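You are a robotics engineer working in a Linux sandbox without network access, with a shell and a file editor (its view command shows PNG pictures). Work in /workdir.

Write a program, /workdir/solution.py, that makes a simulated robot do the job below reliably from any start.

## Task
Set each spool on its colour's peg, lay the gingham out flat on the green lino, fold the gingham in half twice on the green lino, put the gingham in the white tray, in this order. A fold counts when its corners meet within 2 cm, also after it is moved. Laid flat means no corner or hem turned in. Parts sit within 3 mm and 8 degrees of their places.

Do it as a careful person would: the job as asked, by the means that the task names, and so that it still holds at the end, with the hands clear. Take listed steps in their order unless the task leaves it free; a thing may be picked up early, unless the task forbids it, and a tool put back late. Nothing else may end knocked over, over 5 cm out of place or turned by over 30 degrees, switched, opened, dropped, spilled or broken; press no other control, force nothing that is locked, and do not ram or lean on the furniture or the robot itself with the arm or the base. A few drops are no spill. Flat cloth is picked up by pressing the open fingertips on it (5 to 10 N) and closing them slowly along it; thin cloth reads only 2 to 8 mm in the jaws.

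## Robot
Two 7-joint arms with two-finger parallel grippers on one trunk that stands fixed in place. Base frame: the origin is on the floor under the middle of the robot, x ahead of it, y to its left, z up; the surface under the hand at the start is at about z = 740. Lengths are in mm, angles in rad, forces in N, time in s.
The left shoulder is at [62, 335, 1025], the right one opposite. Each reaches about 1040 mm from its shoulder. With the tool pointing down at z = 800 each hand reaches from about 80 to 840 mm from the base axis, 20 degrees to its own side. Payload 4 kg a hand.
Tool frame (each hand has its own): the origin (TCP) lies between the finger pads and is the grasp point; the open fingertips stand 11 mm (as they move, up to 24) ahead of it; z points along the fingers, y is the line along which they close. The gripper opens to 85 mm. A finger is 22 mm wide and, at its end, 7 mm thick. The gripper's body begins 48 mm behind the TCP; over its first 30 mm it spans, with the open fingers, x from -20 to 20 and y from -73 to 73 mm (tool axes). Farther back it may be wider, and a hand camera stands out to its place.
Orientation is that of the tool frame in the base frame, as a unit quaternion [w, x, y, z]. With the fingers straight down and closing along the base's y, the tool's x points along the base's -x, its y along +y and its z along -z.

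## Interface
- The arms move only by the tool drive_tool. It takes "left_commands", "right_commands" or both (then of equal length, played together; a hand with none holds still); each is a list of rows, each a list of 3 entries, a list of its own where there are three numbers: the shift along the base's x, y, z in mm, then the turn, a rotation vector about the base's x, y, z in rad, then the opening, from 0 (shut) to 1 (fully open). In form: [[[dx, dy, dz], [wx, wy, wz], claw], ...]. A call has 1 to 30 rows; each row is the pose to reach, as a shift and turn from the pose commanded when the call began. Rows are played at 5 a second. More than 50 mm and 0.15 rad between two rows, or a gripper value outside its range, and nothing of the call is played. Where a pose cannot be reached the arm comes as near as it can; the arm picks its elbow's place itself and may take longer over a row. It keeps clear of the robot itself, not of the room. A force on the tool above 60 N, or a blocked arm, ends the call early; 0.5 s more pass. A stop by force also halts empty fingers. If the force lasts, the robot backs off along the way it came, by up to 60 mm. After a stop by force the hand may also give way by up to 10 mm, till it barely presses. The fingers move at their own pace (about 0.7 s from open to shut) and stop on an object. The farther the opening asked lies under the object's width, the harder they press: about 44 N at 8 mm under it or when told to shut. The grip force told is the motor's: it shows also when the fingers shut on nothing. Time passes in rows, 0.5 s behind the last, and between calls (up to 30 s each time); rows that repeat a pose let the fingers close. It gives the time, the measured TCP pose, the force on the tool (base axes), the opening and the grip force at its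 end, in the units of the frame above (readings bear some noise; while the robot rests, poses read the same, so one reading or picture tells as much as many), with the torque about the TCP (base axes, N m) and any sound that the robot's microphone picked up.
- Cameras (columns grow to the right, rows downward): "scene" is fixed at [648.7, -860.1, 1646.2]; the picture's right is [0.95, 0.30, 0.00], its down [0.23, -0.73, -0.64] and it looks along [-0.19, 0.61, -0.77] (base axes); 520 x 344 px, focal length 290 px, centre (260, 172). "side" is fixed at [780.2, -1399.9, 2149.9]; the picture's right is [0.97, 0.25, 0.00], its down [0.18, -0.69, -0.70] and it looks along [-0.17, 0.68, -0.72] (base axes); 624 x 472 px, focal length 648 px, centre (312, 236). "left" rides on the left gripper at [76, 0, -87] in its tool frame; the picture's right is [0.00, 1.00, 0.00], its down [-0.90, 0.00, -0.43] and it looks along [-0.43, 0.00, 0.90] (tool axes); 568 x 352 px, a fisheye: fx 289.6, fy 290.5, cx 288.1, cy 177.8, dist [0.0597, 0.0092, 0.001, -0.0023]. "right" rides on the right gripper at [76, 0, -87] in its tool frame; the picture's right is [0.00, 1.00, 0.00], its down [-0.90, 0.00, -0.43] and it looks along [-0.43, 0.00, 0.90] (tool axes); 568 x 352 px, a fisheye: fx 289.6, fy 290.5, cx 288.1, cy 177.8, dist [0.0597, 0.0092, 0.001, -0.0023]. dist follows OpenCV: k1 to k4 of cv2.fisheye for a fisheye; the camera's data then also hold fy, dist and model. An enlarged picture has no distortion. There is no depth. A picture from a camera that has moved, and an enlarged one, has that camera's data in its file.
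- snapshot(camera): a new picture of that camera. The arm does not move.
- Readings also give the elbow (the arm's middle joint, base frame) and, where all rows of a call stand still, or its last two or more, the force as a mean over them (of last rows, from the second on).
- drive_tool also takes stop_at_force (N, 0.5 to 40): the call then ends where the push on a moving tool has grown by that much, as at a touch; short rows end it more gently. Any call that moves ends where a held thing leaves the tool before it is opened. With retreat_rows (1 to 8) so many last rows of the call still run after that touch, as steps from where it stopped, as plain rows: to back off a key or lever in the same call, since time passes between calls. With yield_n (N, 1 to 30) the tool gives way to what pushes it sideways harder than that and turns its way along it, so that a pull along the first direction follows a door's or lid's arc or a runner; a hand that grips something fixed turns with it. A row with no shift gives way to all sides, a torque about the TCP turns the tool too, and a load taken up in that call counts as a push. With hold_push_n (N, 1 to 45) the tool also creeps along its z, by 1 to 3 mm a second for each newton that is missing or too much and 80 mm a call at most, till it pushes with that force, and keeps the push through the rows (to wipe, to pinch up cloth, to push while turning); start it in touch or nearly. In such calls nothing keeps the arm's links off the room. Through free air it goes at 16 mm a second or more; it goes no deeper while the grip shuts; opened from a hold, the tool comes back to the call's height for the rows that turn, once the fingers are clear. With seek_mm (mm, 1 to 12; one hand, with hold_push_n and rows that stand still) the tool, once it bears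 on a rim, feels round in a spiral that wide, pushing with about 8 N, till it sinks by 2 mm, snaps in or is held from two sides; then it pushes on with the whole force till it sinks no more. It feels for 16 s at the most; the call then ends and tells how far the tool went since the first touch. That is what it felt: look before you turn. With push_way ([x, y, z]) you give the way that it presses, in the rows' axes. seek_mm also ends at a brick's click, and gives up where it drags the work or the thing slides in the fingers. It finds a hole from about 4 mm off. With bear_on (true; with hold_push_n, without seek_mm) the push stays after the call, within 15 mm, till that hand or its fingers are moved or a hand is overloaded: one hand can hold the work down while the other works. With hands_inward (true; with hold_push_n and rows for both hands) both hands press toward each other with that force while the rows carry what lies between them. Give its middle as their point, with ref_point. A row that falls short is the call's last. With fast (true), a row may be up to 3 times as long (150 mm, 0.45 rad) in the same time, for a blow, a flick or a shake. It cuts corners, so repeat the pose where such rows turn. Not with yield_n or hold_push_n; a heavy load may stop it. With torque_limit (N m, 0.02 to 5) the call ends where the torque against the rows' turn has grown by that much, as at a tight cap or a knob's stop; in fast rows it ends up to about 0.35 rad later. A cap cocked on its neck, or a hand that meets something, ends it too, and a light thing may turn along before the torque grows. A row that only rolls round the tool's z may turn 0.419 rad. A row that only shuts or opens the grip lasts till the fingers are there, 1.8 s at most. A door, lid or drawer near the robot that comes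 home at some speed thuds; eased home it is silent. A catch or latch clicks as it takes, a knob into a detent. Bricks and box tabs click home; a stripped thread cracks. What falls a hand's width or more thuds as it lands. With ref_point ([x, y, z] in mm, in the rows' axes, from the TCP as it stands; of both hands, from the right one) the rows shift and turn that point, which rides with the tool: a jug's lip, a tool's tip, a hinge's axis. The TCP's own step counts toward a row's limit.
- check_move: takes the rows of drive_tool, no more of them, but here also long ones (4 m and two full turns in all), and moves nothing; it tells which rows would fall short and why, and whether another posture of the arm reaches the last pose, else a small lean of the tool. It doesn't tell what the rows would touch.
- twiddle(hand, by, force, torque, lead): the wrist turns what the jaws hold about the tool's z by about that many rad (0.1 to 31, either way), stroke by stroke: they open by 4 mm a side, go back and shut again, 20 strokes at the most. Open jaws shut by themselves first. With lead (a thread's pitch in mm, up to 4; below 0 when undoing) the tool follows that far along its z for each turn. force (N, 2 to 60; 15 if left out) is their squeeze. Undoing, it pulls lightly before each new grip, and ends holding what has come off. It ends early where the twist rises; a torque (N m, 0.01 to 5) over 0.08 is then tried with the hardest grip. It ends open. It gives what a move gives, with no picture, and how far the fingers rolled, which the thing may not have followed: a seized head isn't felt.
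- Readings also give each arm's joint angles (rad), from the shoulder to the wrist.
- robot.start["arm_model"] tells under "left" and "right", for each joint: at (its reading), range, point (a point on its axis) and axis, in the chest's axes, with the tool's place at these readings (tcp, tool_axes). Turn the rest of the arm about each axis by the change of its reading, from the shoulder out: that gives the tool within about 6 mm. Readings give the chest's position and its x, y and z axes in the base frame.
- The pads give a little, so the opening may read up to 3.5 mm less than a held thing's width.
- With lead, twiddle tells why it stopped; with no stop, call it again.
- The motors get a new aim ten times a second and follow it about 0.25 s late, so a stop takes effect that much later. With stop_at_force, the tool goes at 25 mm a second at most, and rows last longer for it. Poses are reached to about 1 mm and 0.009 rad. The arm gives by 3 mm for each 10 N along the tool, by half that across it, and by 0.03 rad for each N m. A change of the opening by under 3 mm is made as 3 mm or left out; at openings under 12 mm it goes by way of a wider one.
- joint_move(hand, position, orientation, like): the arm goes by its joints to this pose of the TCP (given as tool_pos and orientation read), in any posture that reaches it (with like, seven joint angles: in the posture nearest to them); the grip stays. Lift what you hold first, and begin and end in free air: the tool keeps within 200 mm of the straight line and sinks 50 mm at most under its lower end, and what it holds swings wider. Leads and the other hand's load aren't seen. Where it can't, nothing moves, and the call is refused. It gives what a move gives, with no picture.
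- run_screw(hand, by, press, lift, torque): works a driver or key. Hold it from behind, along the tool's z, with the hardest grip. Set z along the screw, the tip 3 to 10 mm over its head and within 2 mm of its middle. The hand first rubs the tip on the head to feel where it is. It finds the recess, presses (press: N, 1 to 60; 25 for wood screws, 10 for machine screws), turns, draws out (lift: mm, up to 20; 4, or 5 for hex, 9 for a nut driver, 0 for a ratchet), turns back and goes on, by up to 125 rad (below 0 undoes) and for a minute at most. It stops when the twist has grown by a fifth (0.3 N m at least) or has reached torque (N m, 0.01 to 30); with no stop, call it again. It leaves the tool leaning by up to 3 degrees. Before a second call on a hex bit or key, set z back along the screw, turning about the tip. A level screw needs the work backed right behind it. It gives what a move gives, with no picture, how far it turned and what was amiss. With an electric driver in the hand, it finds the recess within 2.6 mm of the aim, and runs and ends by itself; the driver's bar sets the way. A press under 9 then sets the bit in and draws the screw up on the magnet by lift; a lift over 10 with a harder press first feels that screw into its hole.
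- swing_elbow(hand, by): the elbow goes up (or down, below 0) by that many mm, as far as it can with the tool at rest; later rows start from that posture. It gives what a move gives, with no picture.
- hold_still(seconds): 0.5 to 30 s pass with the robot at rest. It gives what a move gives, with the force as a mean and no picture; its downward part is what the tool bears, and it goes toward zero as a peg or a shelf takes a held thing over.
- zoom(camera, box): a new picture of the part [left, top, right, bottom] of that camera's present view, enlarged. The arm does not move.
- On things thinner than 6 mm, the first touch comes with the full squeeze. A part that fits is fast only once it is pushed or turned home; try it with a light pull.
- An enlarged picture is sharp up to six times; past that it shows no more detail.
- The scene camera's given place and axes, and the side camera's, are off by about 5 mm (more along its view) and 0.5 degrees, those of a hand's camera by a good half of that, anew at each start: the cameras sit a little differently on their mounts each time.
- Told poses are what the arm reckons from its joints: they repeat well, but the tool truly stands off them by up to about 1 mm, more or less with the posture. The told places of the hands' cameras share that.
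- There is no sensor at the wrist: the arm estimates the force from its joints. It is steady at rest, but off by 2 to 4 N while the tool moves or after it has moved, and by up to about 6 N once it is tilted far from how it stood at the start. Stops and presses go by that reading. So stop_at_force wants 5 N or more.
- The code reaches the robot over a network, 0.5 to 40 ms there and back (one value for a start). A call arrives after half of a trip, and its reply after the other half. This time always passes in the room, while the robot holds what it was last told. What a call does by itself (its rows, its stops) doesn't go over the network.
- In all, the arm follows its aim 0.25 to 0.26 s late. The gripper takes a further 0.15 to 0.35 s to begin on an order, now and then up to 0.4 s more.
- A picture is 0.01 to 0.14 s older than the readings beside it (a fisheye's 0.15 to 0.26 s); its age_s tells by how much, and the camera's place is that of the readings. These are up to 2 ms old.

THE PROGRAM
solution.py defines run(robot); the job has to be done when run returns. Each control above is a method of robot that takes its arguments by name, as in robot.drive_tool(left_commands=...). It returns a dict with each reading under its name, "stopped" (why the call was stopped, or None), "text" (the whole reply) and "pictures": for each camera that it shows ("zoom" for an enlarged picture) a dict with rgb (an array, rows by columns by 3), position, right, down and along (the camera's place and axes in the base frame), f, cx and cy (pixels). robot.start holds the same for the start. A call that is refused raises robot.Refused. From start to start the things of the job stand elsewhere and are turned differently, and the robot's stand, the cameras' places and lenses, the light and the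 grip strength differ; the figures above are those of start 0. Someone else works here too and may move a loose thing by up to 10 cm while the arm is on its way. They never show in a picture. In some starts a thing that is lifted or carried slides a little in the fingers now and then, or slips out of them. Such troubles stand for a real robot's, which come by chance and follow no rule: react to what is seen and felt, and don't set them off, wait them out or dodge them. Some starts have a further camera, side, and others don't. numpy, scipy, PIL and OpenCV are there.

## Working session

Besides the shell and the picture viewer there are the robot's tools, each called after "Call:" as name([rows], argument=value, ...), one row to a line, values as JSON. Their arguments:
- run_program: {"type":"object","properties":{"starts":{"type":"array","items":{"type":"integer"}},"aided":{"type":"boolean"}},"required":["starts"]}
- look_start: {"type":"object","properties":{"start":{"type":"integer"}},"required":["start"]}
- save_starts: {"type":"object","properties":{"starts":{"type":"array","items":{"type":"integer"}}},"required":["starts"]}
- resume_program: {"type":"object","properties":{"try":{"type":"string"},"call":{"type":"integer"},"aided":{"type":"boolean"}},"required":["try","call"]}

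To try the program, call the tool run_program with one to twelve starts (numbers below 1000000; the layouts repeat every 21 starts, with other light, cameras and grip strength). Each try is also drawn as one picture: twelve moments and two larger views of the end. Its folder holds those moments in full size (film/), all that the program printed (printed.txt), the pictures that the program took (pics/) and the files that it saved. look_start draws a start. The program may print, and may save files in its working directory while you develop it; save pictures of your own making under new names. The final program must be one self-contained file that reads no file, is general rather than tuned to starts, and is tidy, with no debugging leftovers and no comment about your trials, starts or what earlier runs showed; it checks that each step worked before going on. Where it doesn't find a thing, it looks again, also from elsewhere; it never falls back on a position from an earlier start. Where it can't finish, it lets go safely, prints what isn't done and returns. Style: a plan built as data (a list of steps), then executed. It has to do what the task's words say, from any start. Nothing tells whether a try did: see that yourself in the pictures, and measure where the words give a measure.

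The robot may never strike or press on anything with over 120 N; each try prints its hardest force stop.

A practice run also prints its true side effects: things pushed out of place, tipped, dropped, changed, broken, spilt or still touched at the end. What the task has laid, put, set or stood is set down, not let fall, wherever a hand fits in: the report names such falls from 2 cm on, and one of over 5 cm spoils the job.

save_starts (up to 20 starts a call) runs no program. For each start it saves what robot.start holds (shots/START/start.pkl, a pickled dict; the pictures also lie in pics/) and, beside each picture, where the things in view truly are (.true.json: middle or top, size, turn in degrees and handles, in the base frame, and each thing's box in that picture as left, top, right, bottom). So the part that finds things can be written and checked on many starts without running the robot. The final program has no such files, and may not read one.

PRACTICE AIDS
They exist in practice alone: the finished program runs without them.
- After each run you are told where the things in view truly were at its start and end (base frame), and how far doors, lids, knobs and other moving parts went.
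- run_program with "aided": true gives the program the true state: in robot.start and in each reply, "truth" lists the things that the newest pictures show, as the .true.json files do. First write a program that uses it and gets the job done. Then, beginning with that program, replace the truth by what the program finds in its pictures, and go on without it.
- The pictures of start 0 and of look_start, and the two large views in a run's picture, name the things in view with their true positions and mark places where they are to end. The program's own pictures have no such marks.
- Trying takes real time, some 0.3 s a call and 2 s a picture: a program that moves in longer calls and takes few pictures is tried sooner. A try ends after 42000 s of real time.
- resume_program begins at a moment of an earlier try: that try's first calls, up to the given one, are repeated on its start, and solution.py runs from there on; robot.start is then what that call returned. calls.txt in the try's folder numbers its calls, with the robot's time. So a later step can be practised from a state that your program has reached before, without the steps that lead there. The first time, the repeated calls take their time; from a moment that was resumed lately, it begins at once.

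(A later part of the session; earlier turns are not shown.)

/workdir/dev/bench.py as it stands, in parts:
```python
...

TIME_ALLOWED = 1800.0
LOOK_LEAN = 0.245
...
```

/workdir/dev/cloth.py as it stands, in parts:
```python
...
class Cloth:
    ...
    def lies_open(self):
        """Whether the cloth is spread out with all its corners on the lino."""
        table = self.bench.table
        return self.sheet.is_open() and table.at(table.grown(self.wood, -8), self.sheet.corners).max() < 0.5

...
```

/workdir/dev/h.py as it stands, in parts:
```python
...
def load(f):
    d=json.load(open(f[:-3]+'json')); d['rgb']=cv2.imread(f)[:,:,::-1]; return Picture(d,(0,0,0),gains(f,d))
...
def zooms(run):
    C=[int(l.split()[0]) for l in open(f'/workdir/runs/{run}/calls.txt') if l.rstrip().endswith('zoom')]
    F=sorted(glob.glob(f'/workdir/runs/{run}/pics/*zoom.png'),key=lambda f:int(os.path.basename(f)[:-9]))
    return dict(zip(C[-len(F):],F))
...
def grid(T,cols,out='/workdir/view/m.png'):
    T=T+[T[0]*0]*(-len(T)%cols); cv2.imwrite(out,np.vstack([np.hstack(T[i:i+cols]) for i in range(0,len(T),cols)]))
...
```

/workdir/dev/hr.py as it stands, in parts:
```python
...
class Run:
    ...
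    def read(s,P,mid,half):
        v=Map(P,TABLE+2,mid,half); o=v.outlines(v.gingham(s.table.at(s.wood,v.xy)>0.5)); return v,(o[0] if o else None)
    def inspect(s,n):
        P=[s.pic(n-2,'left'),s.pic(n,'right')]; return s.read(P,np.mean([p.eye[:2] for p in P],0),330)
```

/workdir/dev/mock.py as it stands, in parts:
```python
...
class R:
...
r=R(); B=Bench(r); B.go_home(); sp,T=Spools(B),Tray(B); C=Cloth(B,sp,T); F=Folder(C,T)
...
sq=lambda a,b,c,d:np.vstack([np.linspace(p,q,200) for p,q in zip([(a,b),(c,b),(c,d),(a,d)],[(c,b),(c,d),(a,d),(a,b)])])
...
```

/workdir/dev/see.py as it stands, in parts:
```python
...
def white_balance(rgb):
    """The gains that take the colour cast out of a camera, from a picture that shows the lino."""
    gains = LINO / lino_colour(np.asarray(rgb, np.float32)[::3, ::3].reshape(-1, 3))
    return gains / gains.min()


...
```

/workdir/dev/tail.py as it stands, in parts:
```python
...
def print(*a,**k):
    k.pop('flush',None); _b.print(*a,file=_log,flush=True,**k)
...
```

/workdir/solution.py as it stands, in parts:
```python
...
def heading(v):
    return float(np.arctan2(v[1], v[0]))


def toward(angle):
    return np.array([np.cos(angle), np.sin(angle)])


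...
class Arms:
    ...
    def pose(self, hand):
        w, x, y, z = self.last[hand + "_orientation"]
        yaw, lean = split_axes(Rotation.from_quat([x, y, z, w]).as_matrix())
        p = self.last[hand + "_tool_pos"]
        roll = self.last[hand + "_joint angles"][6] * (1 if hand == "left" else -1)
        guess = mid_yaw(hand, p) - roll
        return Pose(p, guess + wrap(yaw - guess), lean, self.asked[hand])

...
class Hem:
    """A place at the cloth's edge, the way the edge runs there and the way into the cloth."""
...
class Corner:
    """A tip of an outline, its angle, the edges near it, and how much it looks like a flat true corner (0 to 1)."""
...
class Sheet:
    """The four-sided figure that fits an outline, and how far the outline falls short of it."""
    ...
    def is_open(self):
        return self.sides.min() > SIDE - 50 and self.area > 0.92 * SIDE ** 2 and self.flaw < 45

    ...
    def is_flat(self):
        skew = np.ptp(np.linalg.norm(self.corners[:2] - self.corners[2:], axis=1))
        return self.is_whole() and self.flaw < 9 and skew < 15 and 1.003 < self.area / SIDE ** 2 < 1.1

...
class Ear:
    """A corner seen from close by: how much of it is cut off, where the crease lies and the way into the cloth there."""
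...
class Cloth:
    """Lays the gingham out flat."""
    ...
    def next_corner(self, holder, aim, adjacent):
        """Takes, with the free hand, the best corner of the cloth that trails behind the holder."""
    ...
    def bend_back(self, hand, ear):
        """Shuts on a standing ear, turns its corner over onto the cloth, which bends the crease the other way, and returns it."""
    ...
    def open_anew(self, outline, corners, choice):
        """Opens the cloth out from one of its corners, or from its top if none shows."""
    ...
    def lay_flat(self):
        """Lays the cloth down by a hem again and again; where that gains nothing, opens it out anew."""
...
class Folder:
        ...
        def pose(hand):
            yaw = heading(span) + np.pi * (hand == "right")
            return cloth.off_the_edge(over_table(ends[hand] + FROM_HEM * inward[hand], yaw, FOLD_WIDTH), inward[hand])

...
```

```bash
cd /workdir && sed -i 's/^TIME_ALLOWED = 1800.0/TIME_ALLOWED = 1850.0/' dev/bench.py && python3 dev/final.py | head -3; cat > dev/t38.py <<'E'
exec(open('/workdir/dev/hr.py').read())
from multiprocessing import Pool
from types import SimpleNamespace as NS
def one(r):
    try: R=Run(os.path.basename(r))
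    except IndexError: return ''
    s=r[-3:]
    for n in R.inspects:
        v,o=R.inspect(n)
        if o is None: continue
        C=Cloth(NS(table=R.table,arms=None),None,None); C.wood=R.wood; C.sheet=Sheet(o)
        if C.sheet.is_open(): s+=' %d:%s%s'%(n,'F' if C.sheet.is_flat() else 'o','' if C.lies_open() else '-WOOD')
    return s
with Pool(6) as p: print('\n'.join(p.map(one,sorted(glob.glob('/workdir/runs/249_*')),1)))
E
time python3 dev/t38.py; cat > dev/mock2.py <<'E'
exec(open('/workdir/dev/mock.py').read().split('C.sheet=Sheet')[0])
import pickle, types
from types import SimpleNamespace as NS
D=dict(pickle.load(open('/workdir/dev/ears.pkl','rb')))
for tag,P in D.items():
    if P[0][3]<-0.1 and P[1][3]>0.65:
        v,o,e,_=P[1]; ways=[toward(heading(e.diagonal)+s*np.pi/4) for s in (-1,1)]; E=Ear(v,o,e.tip,ways); print(tag,round(P[0][2].cut),round(E.cut),E.gapes,end='; ')
E.xy=np.array([400.,-100]); print('\nbend',C.bend_back('left',E)); E.xy=np.array([400.,170]); print('bend at board',C.bend_back('left',E))
o=sq(330,-220,690,150); C.sheet=Sheet(o); C.levels={}; B.table=v
cs=[Corner(np.array([x,y]),1.57,[Hem(np.array([x+45*a,y]),np.array([a,0.]),np.array([0,b])),Hem(np.array([x,y+45*b]),np.array([0.,b]),np.array([a,0]))],0.7) for x,a in ((690,-1),(330,1)) for y,b in ((-220,1),(150,-1))]
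C.read=lambda *a:(o,cs); B.picture=lambda *a:None; C.view=v; C.open_out=lambda *a:print('open_out',a,B.arms.pose(a[0]).p)
C.open_anew(o,cs,0); C.open_anew(o,cs,5)
n=[0]
def late(): n[0]+=1; return n[0]>11
B.is_late=late; C.find=lambda:(o,cs); C.wood=np.zeros_like(v.seen); C.mend_corner=lambda i,idle:i!=2; C.lay_again=lambda *a:print('lay',a[2],end=' ') or True
try: C.lay_flat()
except Trouble as t: print(t)
n[0]=0; C.mend_corner=lambda i,idle:True; print(C.lay_flat(),n)
C.next_corner('left',np.array([470.,-40]),True); print(B.arms.pose('right').p)
E
python3 dev/mock2.py; python3 -m pyflakes solution.py 2>&1 | head -3
```

```text
undefined {'itertools', 'cv2', 'trouble', 'contextlib', 'collections', 'Rotation', 'np'}
unused {'_', '__init__'} set()
2132 lines; longest 130 ; >130: 0
284 410:o 426:o 445:o 460:o 482:o 506:F
285 585:o 622:o 644:o 653:o 675:o 691:o 710:o 738:o 760:o 769:o 792:o 819:o-WOOD 838:o-WOOD
286 416:o 437:o 459:o 504:o-WOOD 524:o-WOOD 541:o-WOOD 550:o-WOOD 572:o-WOOD 588:o-WOOD 612:o-WOOD 629:o-WOOD 646:o-WOOD 655:o-WOOD 833:o 852:o 874:o 886:o 908:F 930:F

288 291:o 309:o-WOOD 331:F 353:F
289 322:o 341:o 522:o 553:o 577:o 589:o 611:o 623:o 643:o 665:o 674:o 744:o 756:o 779:o 794:o 813:o 835:o 857:o 875:o 897:o 915:o 937:o 955:o
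290 415:F 437:F
291 414:o 448:F
292 298:F 320:F
293 369:F 374:F 559:o 602:o 625:F 644:F 836:o 855:o 900:o 925:o 947:o 965:o
294 364:F 383:F
295 305:F 326:F
232:285 2 84 False; 236:308 23 22 False; 236:416 21 6 False; 236:565 2 33 True; 236:877 6 100 False; 236:918 0 178 False; 242:363 3 175 False; 243:297 4 46 False; 245:342 1 89 False; 245:599 2 56 False; 245:606 3 76 False; 246:756 17 19 True; 246:804 30 24 True; 246:827 21 15 False; 246:870 36 15 False; 246:902 28 19 False; 246:908 25 19 True; 246:928 28 18 False; 248:391 6 38 False; 250:361 3 5 True; 250:368 3 53 False; 251:369 2 87 False; 252:298 17 10 False; 254:283 1 53 False; 254:369 2 82 False; 254:376 1 73 False; 254:410 3 79 False; 254:419 1 71 False; 255:346 5 59 False; 255:572 5 42 False; 259:298 4 35 False; 260:471 2 20 False; 260:480 5 80 False; 261:260 1 47 False; 261:462 26 21 False; 261:501 6 59 False; 264:359 0 52 False; 266:301 2 80 False; 266:310 2 44 False; 284:421 20 24 False; 284:452 3 102 False; 284:455 21 20 True; 284:489 21 10 True; 284:501 4 171 False; 285:605 18 -2 False; 285:682 25 22 False; 285:720 24 24 True; 285:799 25 28 True; 285:806 3 47 True; 285:826 25 28 True; 285:833 4 131 False; 286:423 18 13 False; 286:432 33 37 False; 286:840 18 19 True; 286:915 6 39 False; 286:922 1 78 False; 289:336 2 53 False; 289:584 24 22 True; 289:618 27 32 False; 289:751 19 19 True; 289:786 18 16 True; 289:830 17 14 False; 290:422 8 38 False; 291:434 22 13 True; 293:632 2 84 False; 293:843 27 31 False; 294:378 2 76 False; 295:312 4 48 False; 295:321 4 73 False; 
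bend True
bend at board False
open_out ('right', True) [ 375.  -192.   793.3]
open_out ('left', True) [358.  105.  793.3]
lay [array([690., 150.])] lay [array([690., 150.])] lay [array([690., 150.])] lay [array([690., 150.])] lay [array([690., 150.])] lay [array([690., 150.])] lay [array([690., 150.])] open_out ('left', True) [ 358.  -175.   793.3]
lay [array([690., 150.])] lay [array([690., 150.])] lay [array([690., 150.])] the gingham does not lie flat
None [1]
python3.13: No module named pyflakes<string>:676: RuntimeWarning: invalid value encountered in divide

real	0m16.793s
user	0m31.851s
sys	0m0.895s
Traceback (most recent call last):
  File "/workdir/dev/mock2.py", line 19, in <module>
    C.next_corner('left',np.array([470.,-40]),True); print(B.arms.pose('right').p)
    ~~~~~~~~~~~~~^^^^^^^^^^^^^^^^^^^^^^^^^^^^^^^^^^
  File "/workdir/solution.py", line 1664, in next_corner
    raise Trouble("no second corner is free")
solution.Trouble: no second corner is free
```

```bash
cd /workdir && sed -i "s/^C.next_corner('left'/B.travel('left',Pose(at((672,170),TABLE+60),np.pi,width=0)); C.next_corner('left'/" dev/mock2.py && python3 dev/mock2.py | tail -1; python3 dev/mock.py | tail -2; cp solution.py dev/sol_250.py; head -24 solution.py; grep -n '#' solution.py | grep -v -- '-----' | head; grep -n 'print(' solution.py
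```

```text
[ 358.  -175.   793.3]
-1.0 [367.  129.  820.1] [ 0. -0.]
1.0 [677.  129.  820.1] [-0.  0.]
"""Sets the spools on their pegs, lays the gingham flat, folds it twice and puts it in the white tray."""
import collections
import contextlib
import itertools

import cv2
import numpy as np
from scipy.spatial.transform import Rotation

HANDS = ("left", "right")
SHOULDER = {"left": np.array([62.0, 335.0, 1025.0]), "right": np.array([62.0, -335.0, 1025.0])}
UPPER_ARM, FOREARM, HAND_LENGTH = 421.0, 314.0, 310.0
FULL_OPENING = 85.0
DOWN = np.diag([-1.0, 1.0, -1.0])
CAMERA_AT = np.array([76.0, 0.0, -87.0])
UP = np.array([0.0, 0.0, 1.0])


def norm(v):
    return float(np.linalg.norm(v))


def unit(v):
    v = np.asarray(v, float)
445:    def footprint(self, view, margin=0.0):
1058:        things = (things | view.grown(cloth, -20)) & ~spool.footprint(view, 8) & self.bench.on_lino(view.xy, -12)
1061:                  BOARD_TOP + SPOOL_LENGTH + 2: np.any([s.footprint(view) for s in others] + [things], 0),
1062:                  STAND_TOP + SPOOL_LENGTH + 2: np.any([s.footprint(view) for s in others if s.z] + pegs, 0)}
1129:            return bench.free_place(view, spool.xy, allowed, spool.footprint(view, 20))
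1253:                print(f"spools: {trouble}; looking again")
1805:                print(f"gingham: {trouble}; looking again")
2123:            print(f"could not {step.name}: {trouble}")
2129:                print("not done:", "; ".join(left.name for left in plan[done:]))
2131:    print("the job is done")
```

Call:
run_program(starts=[296,297,298,299,300,301,302,303,304,305,306,307])

```text
start 296: the program ran to its end; ended at 956 s after 547 calls; force stops 0; side effects: none; picture: runs/250_start296/film.png
truly, at the start (base frame, mm): red linen spool middle [493.0, 257.0, 769.0], turned -90.0 degrees; green linen spool middle [660.0, 212.0, 765.0], turned 92.0 degrees; blue linen spool middle [345.0, 234.0, 769.0], turned 107.0 degrees; yellow linen spool middle [433.0, 257.0, 769.0], turned -90.0 degrees; black linen spool middle [553.0, 257.0, 769.0], turned -90.0 degrees; gingham middle [795.0, 300.0, 761.0], its own corners [[812.0, 270.0, 744.0], [830.0, 175.0, 754.0], [834.0, 196.0, 776.0], [727.0, 405.0, 741.0]], 24% lying open; green lino top [590.0, -35.0, 740.0], turned -90.0 degrees; fabric tray top [474.0, -397.0, 744.0], turned -83.0 degrees; thread stand middle [493.0, 345.0, 772.0], turned -90.0 degrees; thread board middle [493.0, 305.0, 744.0], turned -90.0 degrees
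truly, at the end (base frame, mm): red linen spool middle [376.0, 346.0, 787.0], turned -67.0 degrees; green linen spool middle [436.0, 346.0, 787.0], turned 159.0 degrees; blue linen spool middle [496.0, 346.0, 787.0], turned 112.0 degrees; yellow linen spool middle [555.0, 346.0, 787.0], turned -67.0 degrees; black linen spool middle [616.0, 345.0, 787.0], turned -67.0 degrees; gingham middle [485.0, -394.0, 748.0], its own corners [[559.0, -297.0, 745.0], [562.0, -303.0, 749.0], [559.0, -296.0, 751.0], [564.0, -296.0, 748.0]], 25% lying open; green lino top [590.0, -35.0, 740.0], turned -90.0 degrees; fabric tray top [474.0, -397.0, 744.0], turned -83.0 degrees; white tray middle [474.0, -397.0, 755.0], turned -83.0 degrees; thread stand middle [496.0, 346.0, 772.0], turned -90.0 degrees; thread board middle [493.0, 305.0, 744.0], turned -90.0 degrees; black collar middle [595.0, -615.0, 746.0], turned -90.0 degrees; wing nut middle [627.0, -570.0, 751.0], turned -10.0 degrees; red journal middle [665.0, -695.0, 801.0], turned -180.0 degrees; black collar middle [660.0, -615.0, 746.0], turned -90.0 degrees; wing nut middle [692.0, -570.0, 751.0], turned 7.0 degrees
spools: the fingers missed the spool; looking again
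the job is done

start 297: the program ran to its end; ended at 886 s after 469 calls; force stops 0; side effects: none; picture: runs/250_start297/film.png
truly, at the start (base frame, mm): red linen spool middle [467.0, 180.0, 769.0], turned -33.0 degrees; green linen spool middle [593.0, 149.0, 769.0], turned 59.0 degrees; blue linen spool middle [528.0, 172.0, 769.0], turned -179.0 degrees; yellow linen spool middle [383.0, 157.0, 769.0], turned -90.0 degrees; black linen spool middle [509.0, 128.0, 769.0], turned 93.0 degrees; gingham middle [745.0, 200.0, 761.0], its own corners [[762.0, 170.0, 744.0], [780.0, 75.0, 754.0], [784.0, 96.0, 776.0], [677.0, 305.0, 741.0]], 24% lying open; green lino top [540.0, -135.0, 740.0], turned -90.0 degrees; fabric tray top [403.0, -512.0, 744.0], turned -93.0 degrees; thread stand middle [443.0, 245.0, 772.0], turned -90.0 degrees; thread board middle [443.0, 205.0, 744.0], turned -90.0 degrees
truly, at the end (base frame, mm): red linen spool middle [332.0, 250.0, 787.0], turned 19.0 degrees; green linen spool middle [390.0, 247.0, 787.0], turned 67.0 degrees; blue linen spool middle [451.0, 243.0, 787.0], turned -67.0 degrees; yellow linen spool middle [511.0, 241.0, 787.0], turned -33.0 degrees; black linen spool middle [570.0, 238.0, 787.0], turned 112.0 degrees; gingham middle [406.0, -508.0, 748.0], its own corners [[490.0, -414.0, 750.0], [487.0, -414.0, 747.0], [484.0, -419.0, 760.0], [482.0, -414.0, 753.0]], 27% lying open; green lino top [540.0, -135.0, 740.0], turned -90.0 degrees; fabric tray top [403.0, -512.0, 744.0], turned -93.0 degrees; white tray middle [403.0, -512.0, 755.0], turned -93.0 degrees; thread stand middle [451.0, 244.0, 772.0], turned -93.0 degrees; wing nut middle [577.0, -670.0, 751.0],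 turned -10.0 degrees; black collar middle [545.0, -715.0, 746.0], turned -90.0 degrees; thread board middle [443.0, 205.0, 744.0], turned -90.0 degrees; yellow painting t-shirt middle [716.0, -460.0, 775.0], its own corners (two of the hem, then the upper outer ends) [[797.0, -464.0, 742.0], [721.0, -483.0, 741.0], [700.0, -361.0, 741.0], [777.0, -533.0, 743.0]], the middle of its top edge [625.0, -407.0, 742.0], 17% lying open; wing nut middle [642.0, -670.0, 751.0], turned 7.0 degrees
the job is done

start 298: the program ran to its end; ended at 711 s after 405 calls; force stops 0; side effects: none; picture: runs/250_start298/film.png
truly, at the start (base frame, mm): red linen spool middle [379.0, 232.0, 769.0], turned 12.0 degrees; green linen spool middle [465.0, 138.0, 754.0], turned -167.0 degrees; blue linen spool middle [530.0, 192.0, 769.0], turned -166.0 degrees; yellow linen spool middle [333.0, 207.0, 769.0], turned -90.0 degrees; black linen spool middle [240.0, 156.0, 764.0], turned 125.0 degrees; gingham middle [675.0, 192.0, 767.0], its own corners [[686.0, 162.0, 742.0], [698.0, 64.0, 761.0], [712.0, 87.0, 771.0], [597.0, 295.0, 743.0]], 16% lying open; green lino top [490.0, -85.0, 740.0], turned -90.0 degrees; fabric tray top [360.0, -432.0, 744.0], turned -98.0 degrees; thread stand middle [393.0, 295.0, 772.0], turned -90.0 degrees; thread board middle [393.0, 255.0, 744.0], turned -90.0 degrees
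truly, at the end (base frame, mm): red linen spool middle [273.0, 296.0, 787.0], turned 103.0 degrees; green linen spool middle [333.0, 296.0, 787.0], turned -111.0 degrees; blue linen spool middle [392.0, 296.0, 787.0], turned -157.0 degrees; yellow linen spool middle [453.0, 296.0, 787.0], turned -134.0 degrees; black linen spool middle [513.0, 295.0, 787.0], turned -158.0 degrees; gingham middle [363.0, -432.0, 748.0], its own corners [[464.0, -359.0, 746.0], [461.0, -360.0, 748.0], [462.0, -360.0, 750.0], [462.0, -360.0, 745.0]], 25% lying open; green lino top [490.0, -85.0, 740.0], turned -90.0 degrees; fabric tray top [360.0, -432.0, 744.0], turned -98.0 degrees; white tray middle [360.0, -432.0, 755.0], turned -98.0 degrees; thread stand middle [393.0, 295.0, 772.0], turned -90.0 degrees; wing nut middle [527.0, -620.0, 751.0], turned -10.0 degrees; black collar middle [495.0, -665.0, 746.0], turned -90.0 degrees; thread board middle [393.0, 255.0, 744.0], turned -90.0 degrees; wing nut middle [592.0, -620.0, 751.0], turned 7.0 degrees; yellow painting t-shirt middle [666.0, -410.0, 775.0], its own corners (two of the hem, then the upper outer ends) [[747.0, -415.0, 742.0], [671.0, -433.0, 741.0], [650.0, -312.0, 741.0], [727.0, -483.0, 743.0]], the middle of its top edge [574.0, -357.0, 742.0], 17% lying open; black collar middle [560.0, -665.0, 746.0], turned -90.0 degrees
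spools: the fingers missed the spool; looking again
the job is done

start 299: the program ran to its end; ended at 716 s after 398 calls; force stops 0; side effects: none; picture: runs/250_start299/film.png
truly, at the start (base frame, mm): red linen spool middle [406.0, 126.0, 769.0], turned -19.0 degrees; green linen spool middle [507.0, 123.0, 769.0], turned -77.0 degrees; blue linen spool middle [243.0, 76.0, 769.0], turned -35.0 degrees; yellow linen spool middle [333.0, 107.0, 769.0], turned -90.0 degrees; black linen spool middle [586.0, 40.0, 754.0], turned -175.0 degrees; gingham middle [695.0, 150.0, 761.0], its own corners [[712.0, 119.0, 744.0], [730.0, 25.0, 754.0], [734.0, 46.0, 776.0], [627.0, 255.0, 741.0]], 24% lying open; green lino top [490.0, -185.0, 740.0], turned -90.0 degrees; fabric tray top [417.0, -521.0, 744.0], turned -88.0 degrees; thread stand middle [393.0, 195.0, 772.0], turned -90.0 degrees; thread board middle [393.0, 155.0, 744.0], turned -90.0 degrees
truly, at the end (base frame, mm): red linen spool middle [271.0, 193.0, 787.0], turned 67.0 degrees; green linen spool middle [332.0, 193.0, 787.0], turned 14.0 degrees; blue linen spool middle [390.0, 194.0, 787.0], turned 22.0 degrees; yellow linen spool middle [451.0, 194.0, 787.0], turned -68.0 degrees; black linen spool middle [510.0, 194.0, 787.0], turned 68.0 degrees; gingham middle [424.0, -517.0, 748.0], its own corners [[505.0, -432.0, 752.0], [503.0, -429.0, 750.0], [512.0, -426.0, 747.0], [511.0, -427.0, 745.0]], 26% lying open; green lino top [490.0, -185.0, 740.0], turned -90.0 degrees; fabric tray top [417.0, -521.0, 744.0], turned -88.0 degrees; white tray middle [417.0, -521.0, 755.0], turned -88.0 degrees; yellow painting t-shirt middle [666.0, -510.0, 775.0],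 its own corners (two of the hem, then the upper outer ends) [[747.0, -515.0, 742.0], [671.0, -533.0, 741.0], [650.0, -412.0, 741.0], [727.0, -583.0, 743.0]], the middle of its top edge [574.0, -457.0, 742.0], 17% lying open; wing nut middle [527.0, -720.0, 751.0], turned -10.0 degrees; thread stand middle [391.0, 194.0, 772.0], turned -90.0 degrees; black collar middle [495.0, -765.0, 746.0], turned -90.0 degrees; wing nut middle [592.0, -720.0, 751.0], turned 7.0 degrees
the job is done

start 300: the program ran to its end; ended at 352 s after 229 calls; force stops 0; side effects: none; picture: runs/250_start300/film.png
truly, at the start (base frame, mm): red linen spool middle [443.0, 207.0, 769.0], turned -90.0 degrees; green linen spool middle [596.0, 129.0, 754.0], turned 179.0 degrees; blue linen spool middle [323.0, 207.0, 769.0], turned -90.0 degrees; yellow linen spool middle [374.0, 236.0, 769.0], turned 98.0 degrees; black linen spool middle [503.0, 207.0, 769.0], turned -90.0 degrees; gingham middle [729.0, 203.0, 760.0], its own corners [[753.0, 173.0, 741.0], [737.0, 76.0, 755.0], [762.0, 111.0, 757.0], [608.0, 318.0, 742.0]], 27% lying open; green lino top [540.0, -85.0, 740.0], turned -90.0 degrees; fabric tray top [441.0, -406.0, 744.0], turned -84.0 degrees; thread stand middle [443.0, 295.0, 772.0], turned -90.0 degrees; thread board middle [443.0, 255.0, 744.0], turned -90.0 degrees
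truly, at the end (base frame, mm): red linen spool middle [316.0, 301.0, 787.0], turned -66.0 degrees; green linen spool middle [376.0, 298.0, 787.0], turned -21.0 degrees; blue linen spool middle [435.0, 296.0, 787.0], turned -114.0 degrees; yellow linen spool middle [497.0, 293.0, 787.0], turned -171.0 degrees; black linen spool middle [555.0, 291.0, 787.0], turned -68.0 degrees; gingham middle [729.0, 203.0, 760.0], its own corners [[753.0, 173.0, 741.0], [737.0, 76.0, 755.0], [762.0, 111.0, 757.0], [608.0, 318.0, 742.0]], 27% lying open; green lino top [540.0, -85.0, 740.0], turned -90.0 degrees; fabric tray top [441.0, -406.0, 744.0], turned -84.0 degrees; white tray middle [441.0, -406.0, 755.0], turned -84.0 degrees; thread stand middle [436.0, 296.0, 772.0], turned -92.0 degrees; wing nut middle [577.0, -620.0, 751.0], turned -10.0 degrees; thread board middle [443.0, 255.0, 744.0], turned -90.0 degrees; black collar middle [545.0, -665.0, 746.0], turned -90.0 degrees; wing nut middle [642.0, -620.0, 751.0], turned 7.0 degrees; black collar middle [610.0, -665.0, 746.0], turned -90.0 degrees; red journal middle [615.0, -745.0, 801.0], turned -180.0 degrees
could not make room on the lino: the tray is not in sight
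could not make room on the lino: the tray is not in sight
could not make room on the lino: the tray is not in sight
not done: make room on the lino; lay the gingham out flat; fold the gingham in half; make sure of the first fold; fold it in half again; make sure of the second fold; put the gingham in the tray; make sure that it lies folded in the tray; make sure that the spools are still on their pegs; take the hands clear

start 301: the program ran to its end; ended at 690 s after 386 calls; force stops 0; side effects: none; picture: runs/250_start301/film.png
truly, at the start (base frame, mm): red linen spool middle [436.0, 149.0, 769.0], turned -4.0 degrees; green linen spool middle [572.0, 89.0, 754.0], turned 7.0 degrees; blue linen spool middle [299.0, 155.0, 769.0], turned -113.0 degrees; yellow linen spool middle [358.0, 141.0, 769.0], turned 163.0 degrees; black linen spool middle [503.0, 157.0, 769.0], turned -90.0 degrees; gingham middle [727.0, 222.0, 763.0], its own corners [[744.0, 183.0, 750.0], [766.0, 82.0, 760.0], [809.0, 230.0, 760.0], [624.0, 319.0, 741.0]], 20% lying open; green lino top [540.0, -135.0, 740.0], turned -90.0 degrees; fabric tray top [437.0, -395.0, 744.0], turned -93.0 degrees; thread stand middle [443.0, 245.0, 772.0], turned -90.0 degrees; thread board middle [443.0, 205.0, 744.0], turned -90.0 degrees; white tray middle [437.0, -395.0, 755.0], turned -93.0 degrees; yellow painting t-shirt middle [716.0, -460.0, 775.0], its own corners (two of the hem, then the upper outer ends) [[797.0, -465.0, 742.0], [721.0, -483.0, 741.0], [700.0, -362.0, 741.0], [777.0, -533.0, 743.0]], the middle of its top edge [624.0, -407.0, 742.0], 17% lying open
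truly, at the end (base frame, mm): red linen spool middle [323.0, 243.0, 787.0], turned 12.0 degrees; green linen spool middle [382.0, 243.0, 787.0], turned -158.0 degrees; blue linen spool middle [442.0, 243.0, 787.0], turned -83.0 degrees; yellow linen spool middle [503.0, 243.0, 787.0], turned -165.0 degrees; black linen spool middle [562.0, 243.0, 787.0], turned -68.0 degrees; gingham middle [433.0, -434.0, 748.0], its own corners [[518.0, -340.0, 746.0], [512.0, -345.0, 750.0], [515.0, -347.0, 750.0], [515.0, -341.0, 745.0]], 26% lying open; green lino top [540.0, -135.0, 740.0], turned -90.0 degrees; fabric tray top [434.0, -437.0, 744.0], turned -93.0 degrees; white tray middle [434.0, -437.0, 755.0], turned -93.0 degrees; thread stand middle [443.0, 243.0, 772.0], turned -90.0 degrees; wing nut middle [577.0, -670.0, 751.0], turned -10.0 degrees; black collar middle [545.0, -715.0, 746.0], turned -90.0 degrees; thread board middle [443.0, 205.0, 744.0], turned -90.0 degrees; yellow painting t-shirt middle [716.0, -460.0, 775.0], its own corners (two of the hem, then the upper outer ends) [[797.0, -465.0, 742.0], [721.0, -483.0, 741.0], [700.0, -362.0, 741.0], [777.0, -533.0, 743.0]], the middle of its top edge [624.0, -407.0, 742.0], 17% lying open; wing nut middle [642.0, -670.0, 751.0], turned 7.0 degrees
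the job is done

start 302: the program ran to its end; ended at 738 s after 411 calls; force stops 0; side effects: none; picture: runs/250_start302/film.png
truly, at the start (base frame, mm): red linen spool middle [493.0, 207.0, 769.0], turned -90.0 degrees; green linen spool middle [641.0, 231.0, 769.0], turned -14.0 degrees; blue linen spool middle [373.0, 207.0, 769.0], turned -90.0 degrees; yellow linen spool middle [433.0, 207.0, 769.0], turned -90.0 degrees; black linen spool middle [553.0, 207.0, 769.0], turned -90.0 degrees; gingham middle [778.0, 236.0, 759.0], its own corners [[781.0, 200.0, 742.0], [794.0, 109.0, 756.0], [798.0, 100.0, 763.0], [672.0, 289.0, 741.0]], 27% lying open; green lino top [590.0, -85.0, 740.0], turned -90.0 degrees; fabric tray top [476.0, -430.0, 744.0], turned -73.0 degrees; thread stand middle [493.0, 295.0, 772.0], turned -90.0 degrees; thread board middle [493.0, 255.0, 744.0], turned -90.0 degrees
truly, at the end (base frame, mm): red linen spool middle [372.0, 296.0, 787.0], turned -66.0 degrees; green linen spool middle [432.0, 296.0, 787.0], turned 22.0 degrees; blue linen spool middle [492.0, 296.0, 787.0], turned -66.0 degrees; yellow linen spool middle [551.0, 295.0, 787.0], turned -67.0 degrees; black linen spool middle [611.0, 295.0, 787.0], turned -69.0 degrees; gingham middle [466.0, -438.0, 749.0], its own corners [[533.0, -334.0, 745.0], [537.0, -334.0, 746.0], [525.0, -332.0, 751.0], [531.0, -341.0, 754.0]], 25% lying open; green lino top [590.0, -85.0, 740.0], turned -90.0 degrees; fabric tray top [476.0, -430.0, 744.0], turned -73.0 degrees; white tray middle [476.0, -430.0, 755.0], turned -73.0 degrees; thread stand middle [491.0, 296.0, 772.0], turned -90.0 degrees; thread board middle [493.0, 255.0, 744.0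], turned -90.0 degrees; wing nut middle [627.0, -620.0, 751.0], turned -10.0 degrees; black collar middle [595.0, -665.0, 746.0], turned -90.0 degrees
gingham: the gingham is not in sight; looking again
the job is done

start 303: the program ran to its end; ended at 684 s after 381 calls; force stops 0; side effects: none; picture: runs/250_start303/film.png
truly, at the start (base frame, mm): red linen spool middle [447.0, 190.0, 769.0], turned 72.0 degrees; green linen spool middle [593.0, 197.0, 769.0], turned 20.0 degrees; blue linen spool middle [356.0, 139.0, 754.0], turned 2.0 degrees; yellow linen spool middle [374.0, 224.0, 769.0], turned -147.0 degrees; black linen spool middle [513.0, 202.0, 769.0], turned -173.0 degrees; gingham middle [730.0, 224.0, 760.0], its own corners [[737.0, 207.0, 741.0], [744.0, 97.0, 750.0], [775.0, 126.0, 746.0], [611.0, 340.0, 741.0]], 28% lying open; green lino top [540.0, -85.0, 740.0], turned -90.0 degrees; fabric tray top [415.0, -396.0, 744.0], turned -81.0 degrees; thread stand middle [443.0, 295.0, 772.0], turned -90.0 degrees; thread board middle [443.0, 255.0, 744.0], turned -90.0 degrees; white tray middle [415.0, -396.0, 755.0], turned -81.0 degrees
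truly, at the end (base frame, mm): red linen spool middle [323.0, 294.0, 787.0], turned 87.0 degrees; green linen spool middle [383.0, 294.0, 787.0], turned 6.0 degrees; blue linen spool middle [443.0, 294.0, 787.0], turned 68.0 degrees; yellow linen spool middle [503.0, 295.0, 787.0], turned -57.0 degrees; black linen spool middle [564.0, 295.0, 787.0], turned -158.0 degrees; gingham middle [421.0, -412.0, 748.0], its own corners [[498.0, -321.0, 749.0], [495.0, -316.0, 748.0], [498.0, -312.0, 747.0], [497.0, -314.0, 745.0]], 26% lying open; green lino top [540.0, -85.0, 740.0], turned -90.0 degrees; fabric tray top [419.0, -417.0, 744.0], turned -81.0 degrees; white tray middle [419.0, -417.0, 755.0], turned -81.0 degrees; thread stand middle [443.0, 295.0, 772.0], turned -90.0 degrees; wing nut middle [577.0, -620.0, 751.0], turned -10.0 degrees; thread board middle [443.0, 255.0, 744.0], turned -90.0 degrees; black collar middle [545.0, -665.0, 746.0], turned -90.0 degrees; wing nut middle [642.0, -620.0, 751.0], turned 7.0 degrees; black collar middle [610.0, -665.0, 746.0], turned -90.0 degrees; red journal middle [615.0, -745.0, 801.0], turned -180.0 degrees
the job is done

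start 304: the program ran to its end; ended at 871 s after 487 calls; force stops 0; side effects: none; picture: runs/250_start304/film.png
truly, at the start (base frame, mm): red linen spool middle [477.0, 268.0, 769.0], turned 51.0 degrees; green linen spool middle [578.0, 189.0, 754.0], turned 9.0 degrees; blue linen spool middle [296.0, 190.0, 754.0], turned 176.0 degrees; yellow linen spool middle [313.0, 276.0, 769.0], turned -134.0 degrees; black linen spool middle [377.0, 278.0, 769.0], turned -43.0 degrees; gingham middle [722.0, 283.0, 765.0], its own corners [[723.0, 250.0, 741.0], [759.0, 156.0, 760.0], [760.0, 192.0, 775.0], [651.0, 353.0, 741.0]], 16% lying open; green lino top [540.0, -35.0, 740.0], turned -90.0 degrees; fabric tray top [446.0, -301.0, 744.0], turned -107.0 degrees; thread stand middle [443.0, 345.0, 772.0], turned -90.0 degrees; thread board middle [443.0, 305.0, 744.0], turned -90.0 degrees; white tray middle [446.0, -301.0, 755.0], turned -107.0 degrees
truly, at the end (base frame, mm): red linen spool middle [323.0, 345.0, 787.0], turned 126.0 degrees; green linen spool middle [384.0, 345.0, 787.0], turned 156.0 degrees; blue linen spool middle [444.0, 345.0, 787.0], turned -67.0 degrees; yellow linen spool middle [504.0, 345.0, 787.0], turned -112.0 degrees; black linen spool middle [564.0, 344.0, 787.0], turned -156.0 degrees; gingham middle [444.0, -344.0, 748.0], its own corners [[533.0, -262.0, 751.0], [536.0, -270.0, 750.0], [537.0, -265.0, 745.0], [542.0, -264.0, 747.0]], 26% lying open; green lino top [540.0, -35.0, 740.0], turned -90.0 degrees; fabric tray top [434.0, -341.0, 744.0], turned -107.0 degrees; thread stand middle [443.0, 345.0, 772.0], turned -90.0 degrees; white tray middle [434.0, -341.0, 755.0], turned -107.0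 degrees; thread board middle [443.0, 305.0, 744.0], turned -90.0 degrees; wing nut middle [577.0, -570.0, 751.0], turned -10.0 degrees; black collar middle [545.0, -615.0, 746.0], turned -90.0 degrees; red journal middle [615.0, -695.0, 801.0], turned -180.0 degrees; black collar middle [610.0, -615.0, 746.0], turned -90.0 degrees; wing nut middle [642.0, -570.0, 751.0], turned 7.0 degrees
spools: the fingers missed the spool; looking again
spools: stopped in row 10 (left hand): the held thing left the tool; the commanded pose is now the measured one; looking again
the job is done

start 305: the program ran to its end; ended at 1920 s after 942 calls; force stops 0; side effects: none; picture: runs/250_start305/film.png
truly, at the start (base frame, mm): red linen spool middle [606.0, 44.0, 754.0], turned -8.0 degrees; green linen spool middle [674.0, 112.0, 754.0], turned 95.0 degrees; blue linen spool middle [458.0, 44.0, 754.0], turned 175.0 degrees; yellow linen spool middle [457.0, 124.0, 769.0], turned 63.0 degrees; black linen spool middle [524.0, 113.0, 769.0], turned 28.0 degrees; gingham middle [795.0, 150.0, 760.0], its own corners [[812.0, 120.0, 744.0], [830.0, 25.0, 754.0], [834.0, 46.0, 776.0], [727.0, 255.0, 741.0]], 24% lying open; green lino top [590.0, -185.0, 740.0], turned -90.0 degrees; fabric tray top [446.0, -460.0, 744.0], turned -92.0 degrees; thread stand middle [493.0, 195.0, 772.0], turned -90.0 degrees; thread board middle [493.0, 155.0, 744.0], turned -90.0 degrees; white tray middle [446.0, -460.0, 755.0], turned -92.0 degrees
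truly, at the end (base frame, mm): red linen spool middle [372.0, 194.0, 787.0], turned 69.0 degrees; green linen spool middle [432.0, 195.0, 787.0], turned 22.0 degrees; blue linen spool middle [492.0, 194.0, 787.0], turned -67.0 degrees; yellow linen spool middle [552.0, 195.0, 787.0], turned 123.0 degrees; black linen spool middle [613.0, 195.0, 787.0], turned 88.0 degrees; gingham middle [550.0, -130.0, 743.0], its own corners [[402.0, 74.0, 748.0], [659.0, 24.0, 741.0], [702.0, -334.0, 744.0], [356.0, -283.0, 744.0]], 92% lying open; green lino top [590.0, -185.0, 740.0], turned -90.0 degrees; fabric tray top [444.0, -502.0, 744.0], turned -92.0 degrees; white tray middle [444.0, -502.0, 755.0], turned -92.0 degrees; thread stand middle [493.0, 195.0, 772.0], turned -90.0 degrees
gingham: no second corner is free; looking again
gingham: no second corner is free; looking again
gingham: the fingers missed the cloth; looking again
gingham: the fingers missed the cloth; looking again
gingham: no second corner is free; looking again
could not lay the gingham out flat: the gingham does not lie flat
not done: lay the gingham out flat; fold the gingham in half; make sure of the first fold; fold it in half again; make sure of the second fold; put the gingham in the tray; make sure that it lies folded in the tray; make sure that the spools are still on their pegs; take the hands clear

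start 306: the program ran to its end; ended at 917 s after 537 calls; force stops 0; side effects: none; picture: runs/250_start306/film.png
truly, at the start (base frame, mm): red linen spool middle [289.0, 272.0, 769.0], turned -164.0 degrees; green linen spool middle [583.0, 262.0, 769.0], turned 124.0 degrees; blue linen spool middle [392.0, 263.0, 769.0], turned 9.0 degrees; yellow linen spool middle [326.0, 187.0, 754.0], turned 172.0 degrees; black linen spool middle [503.0, 257.0, 769.0], turned -90.0 degrees; gingham middle [745.0, 300.0, 761.0], its own corners [[762.0, 269.0, 744.0], [780.0, 175.0, 754.0], [784.0, 196.0, 776.0], [677.0, 405.0, 741.0]], 24% lying open; green lino top [540.0, -35.0, 740.0], turned -90.0 degrees; fabric tray top [441.0, -362.0, 744.0], turned -72.0 degrees; thread stand middle [443.0, 345.0, 772.0], turned -90.0 degrees; thread board middle [443.0, 305.0, 744.0], turned -90.0 degrees
truly, at the end (base frame, mm): red linen spool middle [324.0, 344.0, 787.0], turned 158.0 degrees; green linen spool middle [384.0, 343.0, 787.0], turned 112.0 degrees; blue linen spool middle [445.0, 344.0, 787.0], turned 22.0 degrees; yellow linen spool middle [505.0, 343.0, 787.0], turned -69.0 degrees; black linen spool middle [564.0, 343.0, 787.0], turned -90.0 degrees; gingham middle [451.0, -379.0, 748.0], its own corners [[522.0, -276.0, 747.0], [525.0, -284.0, 750.0], [532.0, -284.0, 751.0], [517.0, -279.0, 745.0]], 26% lying open; green lino top [540.0, -35.0, 740.0], turned -90.0 degrees; fabric tray top [446.0, -379.0, 744.0], turned -73.0 degrees; white tray middle [446.0, -379.0, 755.0], turned -73.0 degrees; thread stand middle [444.0, 344.0, 772.0], turned -90.0 degrees; thread board middle [443.0, 305.0, 744.0], turned -90.0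 degrees; wing nut middle [577.0, -570.0, 751.0], turned -10.0 degrees; black collar middle [545.0, -615.0, 746.0], turned -90.0 degrees; red journal middle [615.0, -695.0, 801.0], turned -180.0 degrees; black collar middle [610.0, -615.0, 746.0], turned -90.0 degrees; wing nut middle [642.0, -570.0, 751.0], turned 7.0 degrees
spools: stopped in row 22 (left hand): the held thing left the tool; the commanded pose is now the measured one; looking again
spools: the fingers missed the spool; looking again
spools: stopped in row 8 (left hand): the held thing left the tool; the commanded pose is now the measured one; looking again
the job is done

start 307: the program ran to its end; ended at 887 s after 486 calls; force stops 0; side effects: none; picture: runs/250_start307/film.png
truly, at the start (base frame, mm): red linen spool middle [388.0, 91.0, 754.0], turned -171.0 degrees; green linen spool middle [536.0, 180.0, 769.0], turned -179.0 degrees; blue linen spool middle [273.0, 157.0, 769.0], turned -90.0 degrees; yellow linen spool middle [333.0, 157.0, 769.0], turned -90.0 degrees; black linen spool middle [460.0, 84.0, 754.0], turned -11.0 degrees; gingham middle [672.0, 187.0, 760.0], its own corners [[691.0, 161.0, 744.0], [698.0, 59.0, 748.0], [714.0, 90.0, 760.0], [557.0, 319.0, 744.0]], 29% lying open; green lino top [490.0, -135.0, 740.0], turned -90.0 degrees; fabric tray top [412.0, -478.0, 744.0], turned -85.0 degrees; thread stand middle [393.0, 245.0, 772.0], turned -90.0 degrees; thread board middle [393.0, 205.0, 744.0], turned -90.0 degrees
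truly, at the end (base frame, mm): red linen spool middle [272.0, 249.0, 787.0], turned 68.0 degrees; green linen spool middle [333.0, 248.0, 787.0], turned -21.0 degrees; blue linen spool middle [392.0, 247.0, 787.0], turned -70.0 degrees; yellow linen spool middle [453.0, 245.0, 787.0], turned -45.0 degrees; black linen spool middle [513.0, 245.0, 787.0], turned 56.0 degrees; gingham middle [409.0, -475.0, 748.0], its own corners [[500.0, -389.0, 745.0], [494.0, -393.0, 752.0], [494.0, -387.0, 749.0], [503.0, -391.0, 745.0]], 26% lying open; green lino top [490.0, -135.0, 740.0], turned -90.0 degrees; fabric tray top [412.0, -478.0, 744.0], turned -85.0 degrees; white tray middle [412.0, -478.0, 755.0], turned -85.0 degrees; thread stand middle [393.0, 247.0, 772.0], turned -91.0 degrees; wing nut middle [527.0, -670.0, 751.0], turned -10.0 degrees; yellow painting t-shirt middle [666.0, -460.0, 775.0], its own corners (two of the hem, then the upper outer ends) [[747.0, -465.0, 742.0], [671.0, -483.0, 741.0], [650.0, -362.0, 741.0], [727.0, -533.0, 743.0]], the middle of its top edge [574.0, -407.0, 742.0], 17% lying open; black collar middle [495.0, -715.0, 746.0], turned -90.0 degrees; wing nut middle [592.0, -670.0, 751.0], turned 7.0 degrees; thread board middle [393.0, 205.0, 744.0], turned -90.0 degrees; black collar middle [560.0, -715.0, 746.0], turned -90.0 degrees
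spools: the fingers missed the spool; looking again
could not put the gingham in the tray: the cloth is not in the fingers
the job is done
```

```bash
cd /workdir; cat dev/tray.py; for r in runs/250_*; do echo $r $(stat -c %w $r | cut -c12-19) $(stat -c %y $r/calls.txt | cut -c12-19) $(ls -tr $r/pics/*zoom.png | sed -n '1p;$p' | xargs stat -c %y | cut -c12-19) $(tail -1 $r/calls.txt | cut -c1-30); done; nproc; uptime; cat > dev/t39.py <<'E'
exec(open('/workdir/dev/h.py').read())
run='250_start300'; Z=zooms(run); J={n:json.load(open(f[:-3]+'json')) for n,f in Z.items()}; K=sorted(Z)
shot=lambda n:dict(J[n],rgb=cv2.imread(Z[n])[:,:,::-1]); g=white_balance(shot(K[1])['rgb']); print(g)
I=[]
for n in [K[1],K[3]]+K[-4:]:
    print(n,np.round(J[n]['position'])); I.append(cv2.resize(cv2.imread(Z[n]),(400,400)))
grid(I,3)
Z=zooms('250_start305'); T={int(l.split()[0]):l.split()[1] for l in open('/workdir/runs/250_start305/calls.txt')}
K=sorted(Z); t0=os.path.getmtime(Z[K[0]]); print([(T[k],round(os.path.getmtime(Z[k])-t0)) for k in K[::14]])
E
python3 dev/t39.py
```

```text
# ---------------------------------------------------------------- the tray

TRAY_HALF, TRAY_INSIDE, TRAY_RIM, TRAY_PLAY = 130.0, 126.0, TABLE + 30, 42.0


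def whiteness(view):
    return view.seen & (view.saturation < 0.25) & (view.rgb[..., 2] > 1.15 * view.ground[..., 2])


def fit_tray(view, near):
    """The middle of the white square that lies about there and the way its sides run, most nearly along -y; or None."""
    white, side = blur(whiteness(view), 1.5), np.linspace(-100, 100, 9)
    best = np.array([near[0], near[1], -np.pi / 2])
    for span, swing, gap in ((104, np.pi / 4, 11), (10, 0.1, 3), (2, 0.02, 1.5)):
        trials = best + lattice(*[np.linspace(-limit, limit, 27) for limit in (span, span, swing)])
        cos, sin = np.cos(trials[:, 2:]), np.sin(trials[:, 2:])

        def share(half):
            u, v = np.vstack([lattice(side, [-half, half]), lattice([-half, half], side)]).T
            return view.at(white, trials[:, None, :2] + np.stack([cos * u - sin * v, sin * u + cos * v], -1)).mean(1)

        contrast = share(TRAY_HALF - gap) - share(TRAY_HALF + gap)
        if gap > 10 and contrast.max() < 0.45:
            return None
        best = trials[contrast.argmax()]
    return best[:2], toward(wrap(best[2] + np.pi / 2, np.pi / 2) - np.pi / 2)


class Tray:
    """Finds the white tray, and slides it a little if it is in the way."""

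    def __init__(self, bench):
        self.bench, self.arms = bench, bench.arms
        self.middle, self.way, self.picture, self.slid = None, None, None, False

    def find(self):
        """Looks at the tray from straight above."""
        bench = self.bench
        table = bench.table
        depth = table.distance(~whiteness(table)) * bench.lino
        brightest = table.xy[np.unravel_index(depth.argmax(), depth.shape)]
        bench.park("left")
        for place in [self.middle] * (self.middle is not None) + [brightest] + list(lattice((420, 620), (-450, -250, -50))):
            for _ in range(3):
                self.picture = bench.look("right", place, 430, box=WIDE)
                found = fit_tray(Map([self.picture], TRAY_RIM, place, 290), place)
                if not found:
                    break
                if norm(found[0] - place) < 45:
                    self.middle, self.way = found
                    return
                place = found[0]
        raise Trouble("the tray is not in sight")

    def slide(self, by):
        """Pushes the tray that far along its sides, with both open fingers on its wall."""
        hand, wall = "right", self.middle - (TRAY_HALF + 11) * self.way
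        pose = Pose(at(wall, TABLE + 12 + tip_ahead(FULL_OPENING)), easy_yaw(hand, wall, heading(self.way)))
        self.bench.travel(hand, pose.shifted(at(-16 * self.way, 0)))
        self.slid = True
        self.arms.go(hand, pose.shifted(at(by * self.way, 0)), stop_at_force=20)
        self.bench.go(hand, *[self.arms.pose(hand).shifted(at(-10 * self.way, rise)) for rise in (0, 60)])

    def beyond(self, places):
        """How far each of these places lies beyond the inside of the tray."""
        return abs((places - self.middle) @ np.array([self.way, across(self.way)]).T).max(1) - TRAY_INSIDE

    def holds(self, places):
        return self.beyond(places).max() < 6
runs/250_start296 06:54:22 00:00:00 00:00:00 00:00:00 547 956.5 s joint_move
runs/250_start297 06:54:22 00:00:00 00:00:00 00:00:00 469 886.0 s joint_move
runs/250_start298 06:55:23 00:00:00 00:00:00 00:00:00 405 711.3 s joint_move
runs/250_start299 06:55:10 00:00:00 00:00:00 00:00:00 398 715.9 s joint_move
runs/250_start300 06:54:22 00:00:00 00:00:00 00:00:00 229 352.2 s joint_move
runs/250_start301 06:54:22 00:00:00 00:00:00 00:00:00 386 690.0 s joint_move
runs/250_start302 06:54:22 00:00:00 00:00:00 00:00:00 411 737.5 s joint_move
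runs/250_start303 06:55:10 00:00:00 00:00:00 00:00:00 381 683.7 s joint_move
runs/250_start304 06:55:06 00:00:00 00:00:00 00:00:00 487 871.2 s joint_move
runs/250_start305 06:55:24 00:00:00 00:00:00 00:00:00 942 1919.7 s joint_move
runs/250_start306 06:54:22 00:00:00 00:00:00 00:00:00 537 917.2 s joint_move
runs/250_start307 06:55:37 00:00:00 00:00:00 00:00:00 486 887.0 s joint_move
2
 09:22:01 up 21:43,  0 users,  load average: 0.05, 0.02, 0.00
[1. 1. 1.]
7 [ 530. -231. 1240.]
12 [ 531. -511. 1241.]
216 [ 420.  -51. 1170.]
219 [ 620. -450. 1170.]
222 [ 621. -252. 1170.]
225 [ 620.  -52. 1170.]
[('21.9', 0), ('99.5', 0), ('214.1', 0), ('320.4', 0), ('390.4', 0), ('645.2', 0), ('853.5', 0), ('1016.6', 0), ('1171.4', 0), ('1452.8', 0), ('1707.3', 0), ('1874.9', 0)]
```

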